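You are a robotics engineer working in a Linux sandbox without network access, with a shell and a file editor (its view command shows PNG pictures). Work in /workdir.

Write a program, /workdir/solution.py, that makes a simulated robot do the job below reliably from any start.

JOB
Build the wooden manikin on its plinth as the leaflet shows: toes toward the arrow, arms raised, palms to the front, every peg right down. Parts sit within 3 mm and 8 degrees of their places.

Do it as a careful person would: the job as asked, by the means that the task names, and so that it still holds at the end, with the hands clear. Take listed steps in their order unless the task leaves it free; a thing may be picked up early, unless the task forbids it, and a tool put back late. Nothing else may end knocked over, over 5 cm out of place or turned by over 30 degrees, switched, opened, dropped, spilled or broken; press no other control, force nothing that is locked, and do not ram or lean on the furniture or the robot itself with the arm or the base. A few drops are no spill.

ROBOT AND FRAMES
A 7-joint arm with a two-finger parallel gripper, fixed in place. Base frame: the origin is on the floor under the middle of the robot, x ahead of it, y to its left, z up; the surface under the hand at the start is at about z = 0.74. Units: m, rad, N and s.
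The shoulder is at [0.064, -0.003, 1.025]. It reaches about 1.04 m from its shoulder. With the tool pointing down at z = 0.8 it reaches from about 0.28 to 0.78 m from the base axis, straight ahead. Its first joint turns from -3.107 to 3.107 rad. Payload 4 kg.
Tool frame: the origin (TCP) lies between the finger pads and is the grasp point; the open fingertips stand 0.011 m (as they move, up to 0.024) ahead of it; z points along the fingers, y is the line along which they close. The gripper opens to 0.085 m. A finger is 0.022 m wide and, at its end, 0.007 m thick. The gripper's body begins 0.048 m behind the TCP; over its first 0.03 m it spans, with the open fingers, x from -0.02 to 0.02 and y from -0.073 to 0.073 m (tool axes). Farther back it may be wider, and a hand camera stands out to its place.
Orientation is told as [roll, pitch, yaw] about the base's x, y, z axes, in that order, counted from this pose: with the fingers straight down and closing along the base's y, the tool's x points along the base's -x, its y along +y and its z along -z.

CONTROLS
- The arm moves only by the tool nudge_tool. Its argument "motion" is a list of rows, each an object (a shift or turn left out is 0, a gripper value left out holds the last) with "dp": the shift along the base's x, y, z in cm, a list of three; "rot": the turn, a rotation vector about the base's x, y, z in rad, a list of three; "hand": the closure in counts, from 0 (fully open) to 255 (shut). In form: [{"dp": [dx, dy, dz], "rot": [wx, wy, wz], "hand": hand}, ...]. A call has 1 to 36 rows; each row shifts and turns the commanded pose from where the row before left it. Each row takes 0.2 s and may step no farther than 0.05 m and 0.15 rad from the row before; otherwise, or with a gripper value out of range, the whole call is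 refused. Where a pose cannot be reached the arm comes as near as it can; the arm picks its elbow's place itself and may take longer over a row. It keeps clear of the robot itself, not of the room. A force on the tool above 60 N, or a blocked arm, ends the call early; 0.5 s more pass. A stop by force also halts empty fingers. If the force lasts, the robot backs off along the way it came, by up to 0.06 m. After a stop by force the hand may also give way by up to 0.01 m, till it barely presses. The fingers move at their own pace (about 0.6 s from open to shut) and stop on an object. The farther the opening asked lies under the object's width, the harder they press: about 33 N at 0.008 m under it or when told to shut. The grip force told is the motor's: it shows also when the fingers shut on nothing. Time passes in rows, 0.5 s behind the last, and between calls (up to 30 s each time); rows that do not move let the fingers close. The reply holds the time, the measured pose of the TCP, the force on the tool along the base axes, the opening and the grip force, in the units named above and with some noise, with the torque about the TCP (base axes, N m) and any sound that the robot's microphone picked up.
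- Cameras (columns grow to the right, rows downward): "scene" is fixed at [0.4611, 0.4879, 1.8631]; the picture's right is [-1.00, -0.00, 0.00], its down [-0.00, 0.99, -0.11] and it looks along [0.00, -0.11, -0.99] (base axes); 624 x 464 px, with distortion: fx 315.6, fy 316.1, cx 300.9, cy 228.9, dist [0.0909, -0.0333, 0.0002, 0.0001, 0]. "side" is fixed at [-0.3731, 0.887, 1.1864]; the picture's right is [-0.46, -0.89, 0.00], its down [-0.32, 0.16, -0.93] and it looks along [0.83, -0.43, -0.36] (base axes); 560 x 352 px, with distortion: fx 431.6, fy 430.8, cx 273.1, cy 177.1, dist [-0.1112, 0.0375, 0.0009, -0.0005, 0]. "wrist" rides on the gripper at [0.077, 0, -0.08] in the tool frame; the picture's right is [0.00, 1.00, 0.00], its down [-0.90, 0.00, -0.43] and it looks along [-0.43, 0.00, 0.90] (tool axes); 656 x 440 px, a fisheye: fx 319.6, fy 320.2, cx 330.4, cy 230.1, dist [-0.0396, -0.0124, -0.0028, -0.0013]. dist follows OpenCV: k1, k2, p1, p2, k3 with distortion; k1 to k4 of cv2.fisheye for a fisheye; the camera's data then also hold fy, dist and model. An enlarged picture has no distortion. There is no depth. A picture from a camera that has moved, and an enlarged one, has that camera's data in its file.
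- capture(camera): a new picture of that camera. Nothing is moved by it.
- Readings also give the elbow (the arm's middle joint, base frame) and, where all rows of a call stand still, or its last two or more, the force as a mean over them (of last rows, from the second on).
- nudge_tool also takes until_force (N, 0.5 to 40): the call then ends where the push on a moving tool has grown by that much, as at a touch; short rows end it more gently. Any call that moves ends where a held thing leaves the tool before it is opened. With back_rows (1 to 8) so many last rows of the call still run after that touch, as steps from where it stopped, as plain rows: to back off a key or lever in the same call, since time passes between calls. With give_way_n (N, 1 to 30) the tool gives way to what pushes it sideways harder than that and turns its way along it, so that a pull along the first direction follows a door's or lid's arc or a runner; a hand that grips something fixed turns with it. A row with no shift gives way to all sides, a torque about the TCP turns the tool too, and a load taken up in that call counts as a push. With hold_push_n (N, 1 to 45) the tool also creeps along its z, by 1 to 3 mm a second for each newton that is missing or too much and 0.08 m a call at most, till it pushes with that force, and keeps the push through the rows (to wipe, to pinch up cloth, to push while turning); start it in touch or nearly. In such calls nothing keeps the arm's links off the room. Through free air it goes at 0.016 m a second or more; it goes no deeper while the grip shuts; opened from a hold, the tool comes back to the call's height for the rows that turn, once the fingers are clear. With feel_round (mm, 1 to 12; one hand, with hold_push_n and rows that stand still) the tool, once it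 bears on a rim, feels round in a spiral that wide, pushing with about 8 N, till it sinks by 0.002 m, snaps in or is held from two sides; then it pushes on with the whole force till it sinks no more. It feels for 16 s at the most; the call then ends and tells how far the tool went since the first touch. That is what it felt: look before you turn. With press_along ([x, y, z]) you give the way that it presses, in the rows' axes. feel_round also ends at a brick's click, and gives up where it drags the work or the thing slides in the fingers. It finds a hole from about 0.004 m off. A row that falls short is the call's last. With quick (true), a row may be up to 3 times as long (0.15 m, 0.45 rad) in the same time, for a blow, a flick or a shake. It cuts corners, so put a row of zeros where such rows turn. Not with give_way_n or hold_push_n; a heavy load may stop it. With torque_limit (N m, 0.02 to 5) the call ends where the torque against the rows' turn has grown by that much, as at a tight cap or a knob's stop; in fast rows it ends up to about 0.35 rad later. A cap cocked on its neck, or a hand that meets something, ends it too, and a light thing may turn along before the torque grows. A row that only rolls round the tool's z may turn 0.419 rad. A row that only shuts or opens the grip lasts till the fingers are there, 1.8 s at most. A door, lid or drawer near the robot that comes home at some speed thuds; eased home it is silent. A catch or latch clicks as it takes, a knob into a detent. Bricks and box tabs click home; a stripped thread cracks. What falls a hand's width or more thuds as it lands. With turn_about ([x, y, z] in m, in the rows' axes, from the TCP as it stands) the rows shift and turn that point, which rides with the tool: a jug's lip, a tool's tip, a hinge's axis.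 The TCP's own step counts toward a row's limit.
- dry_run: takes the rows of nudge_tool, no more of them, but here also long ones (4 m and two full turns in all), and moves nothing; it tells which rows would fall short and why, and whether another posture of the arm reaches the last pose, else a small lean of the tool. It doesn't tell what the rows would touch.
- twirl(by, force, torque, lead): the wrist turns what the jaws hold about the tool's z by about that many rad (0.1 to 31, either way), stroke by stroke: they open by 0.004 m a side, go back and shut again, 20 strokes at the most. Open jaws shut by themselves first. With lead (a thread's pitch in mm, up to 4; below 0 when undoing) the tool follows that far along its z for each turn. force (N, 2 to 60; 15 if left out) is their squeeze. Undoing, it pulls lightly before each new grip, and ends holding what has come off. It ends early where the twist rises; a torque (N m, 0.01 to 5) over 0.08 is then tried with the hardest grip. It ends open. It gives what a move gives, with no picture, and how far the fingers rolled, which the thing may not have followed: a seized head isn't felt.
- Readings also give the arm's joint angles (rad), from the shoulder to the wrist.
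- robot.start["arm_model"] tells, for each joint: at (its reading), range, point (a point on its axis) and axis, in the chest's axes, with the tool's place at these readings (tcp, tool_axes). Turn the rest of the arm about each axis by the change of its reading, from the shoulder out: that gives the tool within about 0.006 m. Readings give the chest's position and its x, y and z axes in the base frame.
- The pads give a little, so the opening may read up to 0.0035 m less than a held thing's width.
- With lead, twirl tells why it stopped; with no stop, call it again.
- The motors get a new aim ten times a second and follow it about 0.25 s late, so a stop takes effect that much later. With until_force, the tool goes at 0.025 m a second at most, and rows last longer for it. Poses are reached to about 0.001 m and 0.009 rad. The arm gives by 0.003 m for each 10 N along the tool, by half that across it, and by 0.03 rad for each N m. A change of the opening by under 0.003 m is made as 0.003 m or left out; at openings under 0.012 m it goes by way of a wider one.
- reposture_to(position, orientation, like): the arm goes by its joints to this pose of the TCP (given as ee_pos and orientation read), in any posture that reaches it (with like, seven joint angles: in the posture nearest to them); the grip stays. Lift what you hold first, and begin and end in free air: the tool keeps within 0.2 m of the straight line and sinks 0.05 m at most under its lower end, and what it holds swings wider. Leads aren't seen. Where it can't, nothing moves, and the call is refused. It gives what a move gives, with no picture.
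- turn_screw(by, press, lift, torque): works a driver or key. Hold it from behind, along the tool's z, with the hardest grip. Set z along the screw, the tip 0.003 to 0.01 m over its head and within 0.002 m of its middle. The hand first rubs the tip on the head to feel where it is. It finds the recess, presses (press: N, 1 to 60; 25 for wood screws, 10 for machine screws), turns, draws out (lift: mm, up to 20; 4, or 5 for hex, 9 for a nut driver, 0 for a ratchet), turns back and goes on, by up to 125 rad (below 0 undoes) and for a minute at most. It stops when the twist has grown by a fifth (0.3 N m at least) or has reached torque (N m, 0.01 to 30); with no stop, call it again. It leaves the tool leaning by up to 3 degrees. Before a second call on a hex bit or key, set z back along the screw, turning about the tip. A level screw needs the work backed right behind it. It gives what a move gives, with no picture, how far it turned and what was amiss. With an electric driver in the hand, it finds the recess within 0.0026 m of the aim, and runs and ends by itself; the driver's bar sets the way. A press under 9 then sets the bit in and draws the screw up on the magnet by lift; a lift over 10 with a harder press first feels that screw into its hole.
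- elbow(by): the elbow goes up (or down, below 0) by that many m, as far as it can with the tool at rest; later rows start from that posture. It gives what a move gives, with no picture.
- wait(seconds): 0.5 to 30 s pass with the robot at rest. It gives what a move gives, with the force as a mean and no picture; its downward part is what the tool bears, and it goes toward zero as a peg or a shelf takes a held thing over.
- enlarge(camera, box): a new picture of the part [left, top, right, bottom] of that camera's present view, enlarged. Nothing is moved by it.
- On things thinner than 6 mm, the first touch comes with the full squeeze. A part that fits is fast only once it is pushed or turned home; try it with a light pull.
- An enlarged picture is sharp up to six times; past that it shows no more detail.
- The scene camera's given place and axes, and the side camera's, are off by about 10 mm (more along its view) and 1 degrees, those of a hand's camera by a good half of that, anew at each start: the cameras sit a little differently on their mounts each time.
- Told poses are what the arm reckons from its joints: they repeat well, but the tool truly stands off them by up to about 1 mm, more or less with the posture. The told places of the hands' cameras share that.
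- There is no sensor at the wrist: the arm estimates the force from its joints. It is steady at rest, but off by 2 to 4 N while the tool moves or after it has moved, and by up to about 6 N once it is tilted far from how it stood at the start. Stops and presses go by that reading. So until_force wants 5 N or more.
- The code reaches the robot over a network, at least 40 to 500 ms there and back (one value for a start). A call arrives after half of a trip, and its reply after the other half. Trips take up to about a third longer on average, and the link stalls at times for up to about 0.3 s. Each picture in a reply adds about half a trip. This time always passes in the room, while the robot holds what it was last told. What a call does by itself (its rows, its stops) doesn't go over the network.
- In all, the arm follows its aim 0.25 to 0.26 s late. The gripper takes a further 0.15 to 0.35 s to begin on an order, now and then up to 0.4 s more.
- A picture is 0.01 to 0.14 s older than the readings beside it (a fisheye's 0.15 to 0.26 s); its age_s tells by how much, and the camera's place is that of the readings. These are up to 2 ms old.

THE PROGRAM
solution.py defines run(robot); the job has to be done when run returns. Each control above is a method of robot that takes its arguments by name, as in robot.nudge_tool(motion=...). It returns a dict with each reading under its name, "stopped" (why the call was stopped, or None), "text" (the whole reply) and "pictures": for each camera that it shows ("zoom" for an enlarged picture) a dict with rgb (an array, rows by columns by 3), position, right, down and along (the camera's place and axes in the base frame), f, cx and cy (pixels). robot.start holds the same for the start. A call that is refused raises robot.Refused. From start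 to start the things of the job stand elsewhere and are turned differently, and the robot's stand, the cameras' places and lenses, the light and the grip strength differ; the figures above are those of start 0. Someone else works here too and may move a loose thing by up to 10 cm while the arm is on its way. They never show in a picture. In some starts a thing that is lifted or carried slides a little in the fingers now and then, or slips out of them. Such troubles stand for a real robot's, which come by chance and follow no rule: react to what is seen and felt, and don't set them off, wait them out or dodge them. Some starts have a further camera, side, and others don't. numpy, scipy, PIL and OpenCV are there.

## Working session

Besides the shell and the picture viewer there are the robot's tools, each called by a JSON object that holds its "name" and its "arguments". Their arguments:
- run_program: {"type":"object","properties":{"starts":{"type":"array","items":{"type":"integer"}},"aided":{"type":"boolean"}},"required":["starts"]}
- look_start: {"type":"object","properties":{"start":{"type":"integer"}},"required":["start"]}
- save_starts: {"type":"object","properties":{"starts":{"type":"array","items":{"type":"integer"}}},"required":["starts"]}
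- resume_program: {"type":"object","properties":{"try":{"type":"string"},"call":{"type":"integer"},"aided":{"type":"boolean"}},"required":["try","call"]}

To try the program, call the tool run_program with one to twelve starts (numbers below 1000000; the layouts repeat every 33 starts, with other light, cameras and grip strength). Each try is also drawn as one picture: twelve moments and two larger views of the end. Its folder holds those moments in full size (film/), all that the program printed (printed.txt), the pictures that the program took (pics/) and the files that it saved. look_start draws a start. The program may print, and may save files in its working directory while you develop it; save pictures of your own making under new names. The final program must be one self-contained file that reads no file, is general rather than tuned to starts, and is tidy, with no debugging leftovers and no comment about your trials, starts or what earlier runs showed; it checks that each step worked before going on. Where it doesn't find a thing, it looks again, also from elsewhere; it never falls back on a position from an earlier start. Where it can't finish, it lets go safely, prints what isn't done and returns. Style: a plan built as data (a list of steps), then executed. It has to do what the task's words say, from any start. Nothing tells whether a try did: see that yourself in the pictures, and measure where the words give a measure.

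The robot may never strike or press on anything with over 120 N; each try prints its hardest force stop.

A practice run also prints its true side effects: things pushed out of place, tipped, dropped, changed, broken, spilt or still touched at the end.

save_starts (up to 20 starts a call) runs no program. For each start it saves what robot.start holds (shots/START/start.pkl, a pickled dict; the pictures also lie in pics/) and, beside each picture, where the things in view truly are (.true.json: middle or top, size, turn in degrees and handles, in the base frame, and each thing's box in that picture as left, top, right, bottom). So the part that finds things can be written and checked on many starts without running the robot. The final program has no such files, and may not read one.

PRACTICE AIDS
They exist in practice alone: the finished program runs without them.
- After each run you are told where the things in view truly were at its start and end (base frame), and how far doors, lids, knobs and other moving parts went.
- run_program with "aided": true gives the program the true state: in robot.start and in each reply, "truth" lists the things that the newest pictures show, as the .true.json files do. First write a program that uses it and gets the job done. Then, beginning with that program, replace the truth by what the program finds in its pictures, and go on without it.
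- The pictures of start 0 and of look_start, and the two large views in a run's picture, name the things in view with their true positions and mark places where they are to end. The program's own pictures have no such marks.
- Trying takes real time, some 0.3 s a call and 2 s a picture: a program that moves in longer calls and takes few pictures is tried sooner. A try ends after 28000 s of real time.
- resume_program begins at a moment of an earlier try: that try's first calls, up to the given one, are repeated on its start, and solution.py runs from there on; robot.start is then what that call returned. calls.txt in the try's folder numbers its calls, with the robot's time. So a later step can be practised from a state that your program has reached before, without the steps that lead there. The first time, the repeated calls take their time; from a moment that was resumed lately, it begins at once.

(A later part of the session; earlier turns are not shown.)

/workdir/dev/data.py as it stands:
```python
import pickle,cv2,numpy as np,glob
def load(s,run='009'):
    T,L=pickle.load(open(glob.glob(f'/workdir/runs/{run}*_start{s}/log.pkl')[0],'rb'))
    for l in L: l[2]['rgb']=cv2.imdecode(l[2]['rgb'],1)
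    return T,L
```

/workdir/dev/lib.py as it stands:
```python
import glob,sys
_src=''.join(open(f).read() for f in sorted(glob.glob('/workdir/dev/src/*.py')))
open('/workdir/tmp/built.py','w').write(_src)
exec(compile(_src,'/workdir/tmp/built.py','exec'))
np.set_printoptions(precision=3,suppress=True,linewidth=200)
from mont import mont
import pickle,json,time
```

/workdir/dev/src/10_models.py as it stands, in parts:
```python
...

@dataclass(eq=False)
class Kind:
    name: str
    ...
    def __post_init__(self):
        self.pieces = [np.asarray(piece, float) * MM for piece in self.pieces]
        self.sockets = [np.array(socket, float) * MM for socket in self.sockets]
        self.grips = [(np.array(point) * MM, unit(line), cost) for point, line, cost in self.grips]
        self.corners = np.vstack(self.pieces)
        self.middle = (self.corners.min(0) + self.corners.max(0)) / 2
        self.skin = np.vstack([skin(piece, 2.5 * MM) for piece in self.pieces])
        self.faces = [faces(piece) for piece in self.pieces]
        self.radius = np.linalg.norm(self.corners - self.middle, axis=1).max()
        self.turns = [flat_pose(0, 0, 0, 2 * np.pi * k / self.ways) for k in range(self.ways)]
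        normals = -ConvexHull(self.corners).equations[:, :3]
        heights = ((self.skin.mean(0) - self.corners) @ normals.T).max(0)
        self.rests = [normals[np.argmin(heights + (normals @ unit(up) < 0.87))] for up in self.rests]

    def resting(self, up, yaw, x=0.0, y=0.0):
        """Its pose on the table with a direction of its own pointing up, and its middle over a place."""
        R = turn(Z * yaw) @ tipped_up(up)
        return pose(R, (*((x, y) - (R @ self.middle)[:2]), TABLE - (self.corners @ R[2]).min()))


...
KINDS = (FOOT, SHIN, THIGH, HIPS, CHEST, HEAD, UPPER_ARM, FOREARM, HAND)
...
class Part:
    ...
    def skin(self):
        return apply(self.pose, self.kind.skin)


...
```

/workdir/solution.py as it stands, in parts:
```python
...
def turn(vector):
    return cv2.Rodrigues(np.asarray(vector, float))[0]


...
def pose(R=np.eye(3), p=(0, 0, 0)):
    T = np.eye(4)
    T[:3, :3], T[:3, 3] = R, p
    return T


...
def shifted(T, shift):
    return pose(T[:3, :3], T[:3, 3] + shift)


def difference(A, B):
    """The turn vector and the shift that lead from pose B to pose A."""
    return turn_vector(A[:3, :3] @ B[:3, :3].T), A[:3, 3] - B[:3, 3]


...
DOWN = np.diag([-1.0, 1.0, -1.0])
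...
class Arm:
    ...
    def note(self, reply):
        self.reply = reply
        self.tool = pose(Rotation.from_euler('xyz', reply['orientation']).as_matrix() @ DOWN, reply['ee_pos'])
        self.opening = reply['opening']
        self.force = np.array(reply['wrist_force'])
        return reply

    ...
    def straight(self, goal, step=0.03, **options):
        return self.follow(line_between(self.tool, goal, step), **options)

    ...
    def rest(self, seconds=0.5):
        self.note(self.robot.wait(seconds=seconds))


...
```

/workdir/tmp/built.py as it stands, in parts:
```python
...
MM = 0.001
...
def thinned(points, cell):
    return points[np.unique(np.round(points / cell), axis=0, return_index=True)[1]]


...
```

View /workdir/tmp/a.png

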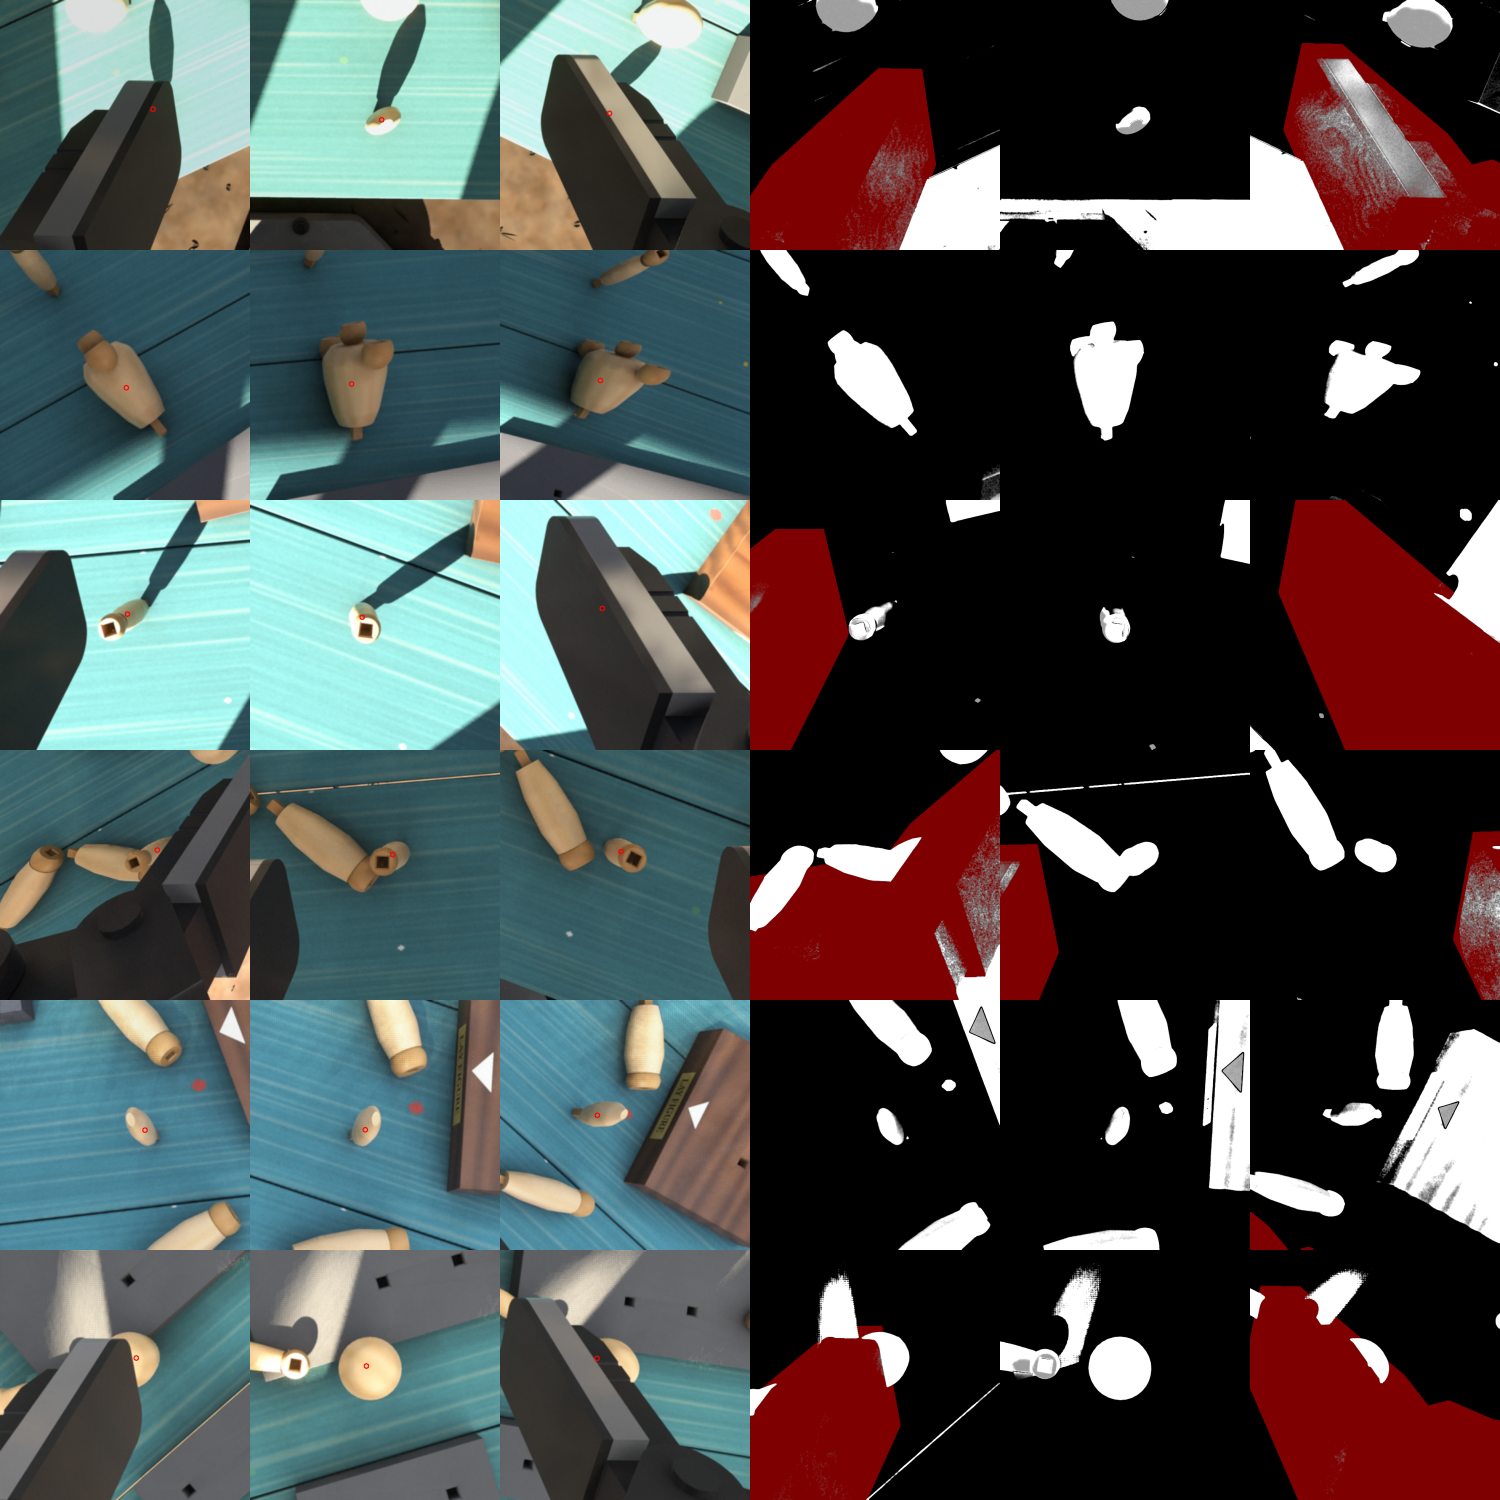

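```bash
cd /workdir; cut -c1-62 runs/011_start0/log.txt | head -60; tail -12 runs/011_start0/log.txt | cut -c1-70; cat tmp/c3.py | head -40
```

```text
x1 [-0.77  0.64  0.  ] [ 0.   0.  -0.1] [ 864.  288.   93. 171
x2 [-0.77  0.64  0.  ] [0. 0. 0.] [ 864.  288.   93. 1719.  -7
x3 [-0.77  0.64  0.  ] [0. 0. 0.] [ 864.  288.   93. 1719.  -7
x4 [-0.77  0.64  0.  ] [0. 0. 0.] [ 864.  288.   93. 1719.  -7
x5 [-0.77  0.64  0.  ] [ 1.1 -0.1 -0.1] [ 862.  288.   93. 171
x6 [-0.77  0.64  0.  ] [ 1.1 -0.1 -0.2] [ 862.  288.   93. 171
x7 [-0.77  0.64  0.  ] [ 1.1 -0.1 -0.1] [ 862.  288.   93. 171
x8 [-0.77  0.64  0.  ] [ 1.1 -0.1 -0.1] [ 862.  288.   93. 171
x9 [-0.77  0.64  0.  ] [ 1.1 -0.1 -0.1] [ 862.  288.   93. 171
x10 [-0.77  0.64  0.  ] [ 2.1 -0.3  0. ] [ 860.  290.   93. 17
x11 [-0.77  0.64  0.  ] [ 2.  -0.3 -0.1] [ 860.  290.   93. 17
x12 [-0.77  0.64  0.  ] [ 2.  -0.3  0. ] [ 860.  290.   93. 17
x13 [-0.77  0.64  0.  ] [ 2.  -0.3  0. ] [ 860.  290.   93. 17
x14 [-0.77  0.64  0.  ] [ 2.  -0.3 -0.1] [ 860.  290.   93. 17
rest [-0.77  0.64  0.  ] [ 2.  -0.3 -0.1] [ 860.  290.   93. 1
-x1 [-0.77  0.64  0.  ] [ 2.  -0.3  0. ] [ 860.  290.   93. 17
-x2 [-0.77  0.64  0.  ] [ 2.  -0.3 -0.1] [ 860.  290.   93. 17
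-x3 [-0.77  0.64  0.  ] [ 2.  -0.3 -0.1] [ 860.  290.   93. 17
-x4 [-0.77  0.64  0.  ] [ 2.  -0.3  0. ] [ 860.  290.   93. 17
-x5 [-0.77  0.64  0.  ] [ 2.  -0.3  0. ] [ 860.  290.   93. 17
-x6 [-0.77  0.64  0.  ] [ 1.  -0.1 -0.1] [ 862.  288.   93. 17
-x7 [-0.77  0.64  0.  ] [ 1.1 -0.1  0. ] [ 862.  288.   93. 17
-x8 [-0.77  0.64  0.  ] [ 1.1 -0.1 -0.1] [ 862.  288.   93. 17
-x9 [-0.77  0.64  0.  ] [ 1.1 -0.1 -0.1] [ 862.  288.   93. 17
-x10 [-0.77  0.64  0.  ] [ 1.1 -0.1 -0.1] [ 862.  288.   93. 1
rest [-0.77  0.64  0.  ] [ 1.1 -0.1 -0.1] [ 862.  288.   93. 1
z1 [-0.77  0.64  0.  ] [ 1.1 -0.1  0. ] [ 862.  288.   93. 171
z2 [-0.77  0.64  0.  ] [ 1.1 -0.1  0. ] [ 862.  288.   93. 171
z3 [0. 0. 0.] [ 0.  -0.4  1. ] [ 864.  286.   93. 1717.  -75. 
z4 [-0.77  0.64  0.  ] [ 0.1 -0.4  0.9] [ 864.  286.   93. 171
z5 [-0.77  0.64  0.  ] [ 0.1 -0.4  0.9] [ 864.  286.   93. 171
z6 [-0.77  0.64  0.  ] [ 0.1 -0.4  0.9] [ 864.  286.   93. 171
z7 [-0.77  0.64  0.  ] [ 0.1 -0.4  0.9] [ 864.  286.   93. 171
z8 [-0.77  0.64  0.  ] [ 0.1 -0.4  1.9] [ 864.  284.   93. 171
z9 [-0.77  0.64  0.  ] [ 0.1 -0.4  1.8] [ 864.  284.   93. 171
z10 [-0.77  0.64  0.  ] [ 0.1 -0.3  1.8] [ 864.  284.   93. 17
rest [-0.77  0.64  0.  ] [ 0.1 -0.4  1.8] [ 864.  284.   93. 1
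rx1 [-0.77  0.64  0.  ] [ 0.1 -0.3  1.8] [ 864.  284.   93. 17
rx2 [-0.77  0.64  0.  ] [ 0.1 -0.3  1.8] [ 864.  284.   93. 17
rx3 [ 9.1   1.51 -0.03] [ 0.1 -0.4  1.8] [ 857.  281.   89. 17
rx4 [ 9.1   1.51 -0.03] [ 0.1 -0.5  1.9] [ 857.  281.   89. 17
rx5 [ 9.1   1.51 -0.03] [ 0.1 -0.4  1.8] [ 857.  281.   89. 17
rx6 [ 9.1   1.51 -0.03] [ 0.1 -0.4  1.8] [ 857.  281.   89. 17
rx7 [ 9.1   1.51 -0.03] [ 0.1 -0.4  1.8] [ 857.  281.   89. 17
rx8 [17.67  0.84 -0.1 ] [ 0.1 -0.5  1.9] [ 850.  278.   87. 17
rx9 [17.67  0.84 -0.1 ] [ 0.2 -0.6  1.8] [ 850.  278.   87. 17
rx10 [17.67  0.84 -0.1 ] [ 0.2 -0.6  1.8] [ 850.  278.   87. 1
rx11 [17.67  0.84 -0.1 ] [ 0.2 -0.6  1.8] [ 850.  278.   87. 1
rx12 [25.48  0.81 -0.2 ] [0.2 0.4 1.9] [ 845.  276.   84. 1735
rest [25.48  0.81 -0.2 ] [0.1 0.4 1.9] [ 845.  276.   84. 1735
-rx1 [25.48  0.81 -0.2 ] [0.1 0.4 1.9] [ 845.  276.   84. 1735
-rx2 [17.67  0.84 -0.1 ] [0.  0.2 1.9] [ 852.  279.   87. 1728
-rx3 [17.67  0.84 -0.1 ] [0.1 0.1 2.3] [ 850.  279.   86. 1728
-rx4 [17.67  0.84 -0.1 ] [0.1 0.1 2.2] [ 850.  279.   86. 1728
-rx5 [17.67  0.84 -0.1 ] [0.1 0.1 2.2] [ 850.  279.   86. 1728
-rx6 [17.67  0.84 -0.1 ] [0.1 0.1 2.2] [ 850.  279.   86. 1728
-rx7 [ 7.81 -0.03 -0.03] [0.2 0.1 2.2] [ 857.  283.   89. 1721
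-rx8 [ 7.81 -0.03 -0.03] [0.2 0.1 2.1] [ 857.  283.   89. 1721
rest [ 7.81 -0.03 -0.03] [0.2 0.  2.2] [ 857.  283.   89. 1721
rz1 [ 7.81 -0.03 -0.03] [0.2 0.  2.2] [ 857.  283.   89. 1721.
chest position: [0.0001, -0.0, 1.0249]
chest axes: [[1.0, 0.0, 0.0], [0.0, 1.0, 0.0], [0.0, 0.0, 1.0]]
updown [ 7.81  0.04 16.97] [0.3 0.1 2.3] [ 845.  283.   79. 1719.  -87
updown [ 7.81  0.04 16.97] [0.4 0.2 1.7] [ 841.  284.   75. 1719.  -86
updown [ 7.81  0.04 16.97] [0.4 0.  2.1] [ 840.  283.   72. 1719.  -84
updown [ 9.08  1.58 16.97] [0.7 0.  2.2] [ 866.  283.  108. 1719. -101
updown [ 7.81  0.04 16.97] [0.7 0.1 2.2] [ 864.  283.  105. 1719.  -98
updown [ 7.81  0.04 16.97] [0.8 0.2 1.7] [ 860.  284.  101. 1719.  -98
uf [ 9.08  1.58 16.97] [ 1.3 -0.1  1.8] [ 850.  284.   87. 1719.  -91.
uf [ 9.08  1.58 16.97] [1.1 0.2 1.8] [ 840.  284.   75. 1717.  -86.  8
uf [ 9.08  1.59 17.97] [1.3 0.2 2.1] [ 867.  284.  110. 1719. -101.  8
uf [ 8.31  2.22 16.97] [1.1 0.1 1.8] [ 857.  284.   98. 1719.  -96.  8
import sys; sys.path.insert(0,'/workdir/dev')
from dv import *
gt=pickle.load(open('/workdir/tmp/gt.pkl','rb')); S={}
for s in (0,1,4,9,14,27):
    T,V=views_of(s); E,pl,ps=gt[s]
    parts=[Part(PLINTH,pl)]+[Part(kind_of(t),p) for t,p in zip(T[1:],ps)]
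    vs=[[v for tag,P,v in V if tag=='plinth']]+[[v for tag,P,v in V if tag=='part' and np.allclose(P,t['centre'])] for t in T[1:]]
    E=calibrate(list(zip(parts,vs)),E,(4,2.5,2.5,1.5,1.5,1,1,.8,.8,.6,.6,.6))
    gt[s]=(E,parts[0].pose,[p.pose for p in parts[1:]])
    print(s,np.array([support(p,v,[o for o in parts if o is not p]) for p,v in zip(parts,vs)]))
    W=[];B=[];PL=[]
    for vv in vs:
        for v in vv:
            m=np.zeros(v.wood.shape,np.uint8)
            for p in parts:
                for c in p.kind.pieces: cv2.fillConvexPoly(m,cv2.convexHull(v.pixels(apply(p.pose,c)).astype(np.int32)),2 if p.kind is PLINTH else 1)
            for c in gripper(.085)[0][:7]:
                cv2.fillConvexPoly(m,cv2.convexHull(v.pixels(apply(v.tool,c)).astype(np.int32)),3)
            k=np.ones((7,7),np.uint8)
            for lab,L,n in ((1,W,300),(0,B,500),(2,PL,150)):
                x=v.rgb[cv2.erode((m==lab).astype(np.uint8),k)>0]
                if len(x)>1000: L.append(x[np.random.randint(len(x),size=n)])
    S[s]=[np.vstack(x) for x in (W,B,PL)]
pickle.dump(gt,open('/workdir/tmp/gt.pkl','wb')); pickle.dump(S,open('/workdir/tmp/col.pkl','wb'))
rows=[]
for f in range(2):
  ims=[]
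  for s,(W,B,PL) in S.items():
    im=np.full((320,320,3),255,np.uint8)
    for x,c in ((B,(200,120,0)),(PL,(0,150,0)),(W,(0,0,255))):
        r,g,b=x.T; a=(r-b)/(r+b+20)
        u=160+a*260; v=(310-r*1.2) if f==0 else 160-(r-g)/(r+g+20)*400
        im[np.clip(v,0,319).astype(int),np.clip(u,0,319).astype(int)]=c
    cv2.line(im,(160,0),(160,319),(0,0,0)); cv2.line(im,(186,0),(186,319),(150,150,150)); cv2.rectangle(im,(0,0),(319,319),(0,0,0))
    if f: cv2.line(im,(0,160),(319,160),(0,0,0))
    ims.append(im)
  rows.append(np.hstack(ims))
cv2.imwrite('/workdir/tmp/a.png',np.vstack(rows))
```

```bash
cd /workdir; cat > dev/exp3.py <<'EOF'

def run(robot):
    np.set_printoptions(precision=2,suppress=True,linewidth=200)
    A=Arm(robot); K=A.linkage; rng=np.random.default_rng(1)
    out=open('log.txt','w')
    def log(*a): print(*a,file=out,flush=True)
    A.straight(shifted(A.tool,Z*max(0,1.0-A.tool[2,3])))
    A.straight(pose(turn(Z*-.7)@turn(X*.3)@A.tool[:3,:3],A.tool[:3,3]+[.08,.03,0]))
    A.rest(1); G0=A.tool.copy()
    def show(tag,G):
        s,d=difference(A.tool,G); log(tag,'%.1f'%A.reply['t'],s*1e3,d*1e3)
    for k in range(6):
        G=pose(turn(rng.normal(0,.005,3))@G0[:3,:3],G0[:3,3]+rng.normal(0,.001,3))
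        try:
            A.note(robot.reposture_to(position=G[:3,3].tolist(),orientation=Rotation.from_matrix(G[:3,:3]@DOWN).as_euler('xyz').tolist(),like=A.reply['joint angles']))
        except robot.Refused as e: log('refused',e)
        show('repost',G)
        A.note(robot.nudge_tool(motion=[{'dp':[0,0,-.1]}]*5,until_force=6)); show('   down5',G)
    A.rest(1); G=A.tool.copy()
    for k in range(12):
        A.note(robot.nudge_tool(motion=[{'dp':[0,0,.5]},{'dp':[0.02,0,-.5]}])); show('updown',G)
    for k in range(12):
        A.note(robot.nudge_tool(motion=[{'dp':[0.35,0,0]},{'dp':[-.35,0.02,0]}])); show('sideways',G)
    for k in range(8):
        A.note(robot.nudge_tool(motion=[{'dp':[0,0,-.2]}],until_force=6)); show('uf',G)
    for k in range(8):
        A.note(robot.nudge_tool(motion=[{'dp':[0,0,-.2]}])); show('plain',G)
    for k in range(6):
        A.note(robot.nudge_tool(motion=[{'dp':[0.02,0,0]}],give_way_n=30)); show('gw',G)
EOF
cat dev/src/*.py dev/exp3.py > solution.py
```

```text
(no output)
```

{"name": "run_program", "arguments": {"starts": [0], "aided": true}}

```text
start 0: the program ran to its end; ended at 69 s after 62 calls; force stops 0; side effects: none; picture: runs/012_start0/film.png
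truly, at the start (base frame, m): weighted plinth middle [0.457, 0.452, 0.75], turned -40.0 degrees; manikin hips middle [0.242, 0.835, 0.772], turned 136.0 degrees; manikin chest middle [0.619, 0.538, 0.775], turned 175.0 degrees; manikin head middle [0.419, 0.315, 0.771], turned -123.0 degrees; manikin foot middle [0.228, 0.432, 0.754], turned -166.0 degrees; manikin shin middle [0.235, 0.683, 0.784], turned -49.0 degrees; manikin thigh middle [0.204, 0.642, 0.752], turned 27.0 degrees; manikin upper arm middle [0.572, 0.305, 0.766], turned 135.0 degrees; manikin forearm middle [0.585, 0.429, 0.769], turned 122.0 degrees; manikin hand middle [0.556, 0.104, 0.764], turned -5.0 degrees; manikin foot middle [0.386, 0.534, 0.754], turned 27.0 degrees; manikin shin middle [0.274, 0.637, 0.784], turned -49.0 degrees; manikin thigh middle [0.322, 0.415, 0.752], turned 36.0 degrees; manikin upper arm middle [0.779, 0.181, 0.747], turned 103.0 degrees; manikin forearm middle [0.596, 0.208, 0.769], turned 89.0 degrees; manikin hand middle [0.368, 0.267, 0.764], turned 165.0 degrees
truly, at the end (base frame, m): weighted plinth middle [0.457, 0.452, 0.75], turned -40.0 degrees; manikin hips middle [0.242, 0.835, 0.772], turned 136.0 degrees; manikin chest middle [0.619, 0.538, 0.775], turned 175.0 degrees; manikin head middle [0.419, 0.315, 0.771], turned -123.0 degrees; manikin foot middle [0.228, 0.432, 0.754], turned -166.0 degrees; manikin shin middle [0.235, 0.683, 0.784], turned -49.0 degrees; manikin thigh middle [0.204, 0.642, 0.752], turned 27.0 degrees; manikin upper arm middle [0.572, 0.305, 0.766], turned 135.0 degrees; manikin forearm middle [0.585, 0.429, 0.769], turned 122.0 degrees; manikin hand middle [0.556, 0.104, 0.764], turned -5.0 degrees; manikin foot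 middle [0.386, 0.534, 0.754], turned 27.0 degrees; manikin shin middle [0.274, 0.637, 0.784], turned -49.0 degrees; manikin thigh middle [0.322, 0.415, 0.752], turned 36.0 degrees; manikin upper arm middle [0.779, 0.181, 0.747], turned 103.0 degrees; manikin forearm middle [0.596, 0.208, 0.769], turned 89.0 degrees; manikin hand middle [0.368, 0.267, 0.764], turned 165.0 degrees
```

```bash
cd /workdir; cat runs/012*/log.txt
```

```text
repost 5.8 [-1.73 -4.11 -1.65] [ 0.4  -0.11 -0.45]
   down5 7.7 [-1.73 -4.11 -1.65] [ 0.5  -0.11 -5.05]
repost 8.6 [ 4.22 -4.19 -1.82] [0.31 0.07 0.65]
   down5 10.3 [ 2.68 -2.91 -1.82] [ 0.01 -0.13 -4.95]
repost 11.3 [ 5.21 -0.47  2.41] [-0.2  -0.34 -0.11]
   down5 13.0 [3.68 0.81 2.41] [-0.1  -0.04 -4.81]
repost 13.9 [ 5.44  0.   -0.04] [-0.32  0.01  0.09]
   down5 15.6 [ 3.91  1.29 -0.04] [-0.02 -0.19 -4.91]
repost 16.6 [-0.56  0.41  0.83] [ 0.12 -0.11 -0.12]
   down5 18.3 [-0.56  0.41 -1.17] [ 0.12 -0.21 -4.82]
repost 19.4 [-1.4  -2.16  0.87] [-0.54 -0.25 -0.06]
   down5 21.1 [-1.4  -2.16  0.87] [ 0.16  0.05 -5.16]
updown 23.9 [0. 0. 0.] [ 0.   0.  -0.3]
updown 25.0 [0. 0. 0.] [-0.1  0.   0.1]
updown 26.1 [0. 0. 0.] [-0.2  0.   0.1]
updown 27.2 [0. 0. 0.] [ 0.8  0.  -0.2]
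updown 28.3 [0. 0. 0.] [0.7 0.  0.3]
updown 29.4 [0. 0. 0.] [ 1.1  0.  -0.2]
updown 30.5 [0. 0. 0.] [ 0.9  0.2 -0.1]
updown 31.6 [0. 0. 0.] [ 0.9  0.2 -0.2]
updown 32.7 [0. 0. 0.] [ 1.1  0.  -0.4]
updown 33.8 [0. 0. 0.] [ 1.3 -0.1 -0.2]
updown 34.9 [0. 0. 0.] [ 2.2 -0.3 -0.3]
updown 36.0 [0. 0. 0.] [ 2.1 -0.3  0. ]
sideways 37.1 [0. 0. 0.] [ 2.4 -0.1  0. ]
sideways 38.2 [0. 0. 0.] [ 2.2 -0.3  0.3]
sideways 39.3 [0. 0. 0.] [2.  0.9 0. ]
sideways 40.4 [0. 0. 0.] [ 2.2  0.7 -0.4]
sideways 41.5 [0. 0. 0.] [ 1.9  0.7 -0.2]
sideways 42.6 [0. 0. 0.] [2.5 0.8 0.1]
sideways 43.6 [0. 0. 0.] [ 2.2  0.9 -0.4]
sideways 44.7 [0. 0. 0.] [2.3 1.4 0.1]
sideways 45.8 [0. 0. 0.] [2.3 1.3 0.3]
sideways 47.0 [0. 0. 0.] [ 2.2  2.2 -0.2]
sideways 48.1 [0. 0. 0.] [ 2.   1.9 -0.3]
sideways 49.2 [0. 0. 0.] [ 1.9  1.9 -0.3]
uf 50.1 [0. 0. 0.] [ 2.2  2.  -2.2]
uf 51.0 [0. 0. 0.] [ 2.   2.2 -4.2]
uf 51.9 [0. 0. 0.] [ 2.3  2.  -6.5]
uf 52.8 [0. 0. 0.] [ 2.2  2.3 -8.6]
uf 53.7 [0. 0. 0.] [  2.2   2.1 -10.6]
uf 54.6 [0. 0. 0.] [  2.3   2.2 -11.8]
uf 55.5 [0. 0. 0.] [  2.1   2.1 -13.8]
uf 56.4 [0. 0. 0.] [  2.1   2.3 -16.2]
plain 57.3 [0. 0. 0.] [  2.    2.2 -18.1]
plain 58.2 [0. 0. 0.] [  2.1   2.2 -20.2]
plain 59.1 [0. 0. 0.] [  1.8   2.1 -22.3]
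plain 60.0 [0. 0. 0.] [  2.    2.  -24.7]
plain 61.0 [0. 0. 0.] [  2.    2.2 -26.5]
plain 61.9 [0. 0. 0.] [  2.    2.3 -27.9]
plain 62.8 [0. 0. 0.] [  1.9   2.3 -30.1]
plain 63.7 [0. 0. 0.] [  2.2   2.2 -32. ]
gw 64.6 [0. 0. 0.] [  2.2   2.2 -31.8]
gw 65.5 [0. 0. 0.] [  2.2   2.2 -31.8]
gw 66.4 [0. 0. 0.] [  3.1   2.2 -31.9]
gw 67.3 [0. 0. 0.] [  3.1   2.2 -31.9]
gw 68.2 [0. 0. 0.] [  3.1   2.2 -31.9]
gw 69.1 [0. 0. 0.] [  3.1   2.2 -31.9]
```

```bash
cd /workdir/dev/src; python3 - <<'EOF'
s=open('10_models.py').read()
old=s[s.index("        normals = -ConvexHull(self.corners)"):s.index("    def resting(")]
s=s.replace(old,'''        steady = steady_ups(self.pieces)
        self.rests = [steady[np.argmax(steady @ up)] for up in self.rests]

''')
s=s.replace('''@dataclass(eq=False)
class Kind:''','''def steady_ups(pieces):
    """The directions that can point up when a body of convex pieces rests on a flat top."""
    hulls = [ConvexHull(piece) for piece in pieces]
    weight = np.average([skin(piece, 3 * MM).mean(0) for piece in pieces], 0, [hull.volume for hull in hulls])
    hull = ConvexHull(np.vstack(pieces))
    spokes, normals = hull.points[hull.simplices] - weight, hull.equations[:, :3]
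    sides = np.einsum('ijk,ik->ij', np.cross(spokes, np.roll(spokes, 1, 1)), normals)
    return -normals[(sides > -1e-9).all(1) | (sides < 1e-9).all(1)]


@dataclass(eq=False)
class Kind:''')
open('10_models.py','w').write(s)
EOF
cd /workdir; cat > tmp/r.py <<'EOF'
import sys; sys.path.insert(0,'/workdir/dev')
from dv import *
for k in KINDS:
    S=thinned(steady_ups(k.pieces),.05); S=S[(S[:,0]>=-1e-6)|(k.ways==1)]; S=S[(S[:,1]>=-1e-6)]
    if k.ways==4: S=S[S[:,1]<.15]
    print(k.name,np.round(k.rests,2).tolist(),'\n      ALL',np.round(S,2).tolist()[:22])
EOF
python3 tmp/r.py; python3 - <<'EOF'
import json,glob,collections
C=collections.defaultdict(collections.Counter)
for s in range(33):
    seen={}
    for f in glob.glob(f'/workdir/shots/{s}/pics/*.true.json'):
        d=json.load(open(f)); d=d if isinstance(d,list) else d.get('things',d)
        for t in d: seen[(t['name'],tuple(t['centre']))]=t
    for t in seen.values(): C[t['name']][(t.get('tilt'),round(t['centre'][2],3))]+=1
for k,v in C.items(): print(k,dict(v))
EOF
```

```text
foot [[-0.0, 0.28, 0.96], [-0.0, 0.28, 0.96], [1.0, -0.09, 0.01], [-1.0, -0.09, 0.01], [-0.0, 0.53, -0.85]] 
      ALL [[-0.26, 0.49, -0.83], [-0.0, 0.28, 0.96], [-0.0, 0.53, -0.85], [0.26, 0.49, -0.83]]
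shin [[-0.0, 0.0, 1.0], [0.99, 0.1, 0.03], [-0.0, -0.0, -1.0]] 
      ALL [[-0.0, -0.0, -1.0], [-0.0, 0.0, 1.0], [0.99, 0.1, 0.03]]
thigh [[-0.0, -0.0, 1.0], [0.99, -0.1, 0.05], [0.0, -0.0, -1.0]] 
      ALL [[0.0, -0.0, -1.0], [-0.0, -0.0, 1.0], [0.99, 0.1, 0.05]]
hips [[0.0, 0.0, 1.0], [-0.06, 0.99, -0.1], [0.0, 0.0, -1.0]] 
      ALL [[0.0, 0.0, -1.0], [0.0, 0.0, 1.0], [-0.0, 0.61, 0.79], [0.06, 0.99, -0.1]]
chest [[-0.0, -0.0, 1.0], [0.06, 0.98, 0.2], [-0.0, -0.0, 1.0]] 
      ALL [[0.0, -0.0, -1.0], [-0.0, -0.0, 1.0], [0.06, 0.98, 0.2], [0.24, 0.07, -0.97]]
head [[-0.0, 0.0, 1.0], [0.97, -0.1, 0.21]] 
      ALL [[-0.0, -0.0, -1.0], [-0.0, 0.0, 1.0], [0.37, 0.04, -0.93], [0.36, 0.11, -0.93], [0.97, 0.1, 0.21]]
upper arm [[-0.45, 0.0, 0.89], [-0.45, 0.0, 0.89], [-0.01, 1.0, -0.03], [-0.01, -1.0, -0.03], [0.2, 0.59, -0.78], [0.2, -0.59, -0.78]] 
      ALL [[-0.45, 0.0, 0.89], [-0.45, 0.14, 0.88], [-0.13, 0.93, 0.34], [-0.01, 1.0, -0.03], [0.21, 0.02, -0.98], [0.21, 0.39, -0.9], [0.2, 0.59, -0.78], [0.71, 0.0, 0.71], [0.93, 0.0, 0.36]]
forearm [[-0.0, -0.0, 1.0], [1.0, 0.1, -0.01], [-0.0, 0.0, -1.0]] 
      ALL [[-0.0, 0.0, -1.0], [-0.0, -0.0, 1.0], [1.0, 0.1, -0.01]]
hand [[0.0, 0.0, 1.0], [-0.05, 1.0, -0.03]] 
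      ALL [[0.0, -0.0, -1.0], [0.0, 0.0, 1.0], [0.05, 1.0, -0.03]]
weighted plinth {(0, 0.75): 33}
manikin hips {(9, 0.772): 1, (0, 0.77): 30, (95, 0.757): 2}
manikin chest {(0, 0.775): 28, (56, 0.766): 1, (78, 0.756): 3, (0, 0.781): 1}
manikin head {(0, 0.771): 32, (8, 0.771): 1}
manikin foot {(16, 0.754): 59, (90, 0.749): 5, (13, 0.762): 1, (0, 0.765): 1}
manikin shin {(0, 0.784): 66}
manikin thigh {(87, 0.752): 58, (87, 0.751): 5, (99, 0.755): 1, (100, 0.756): 1, (100, 0.755): 1}
manikin upper arm {(1, 0.766): 54, (27, 0.747): 7, (22, 0.76): 3, (143, 0.754): 1, (4, 0.758): 1}
manikin forearm {(0, 0.769): 64, (91, 0.748): 1, (90, 0.748): 1}
manikin hand {(0, 0.764): 64, (92, 0.746): 2}
```

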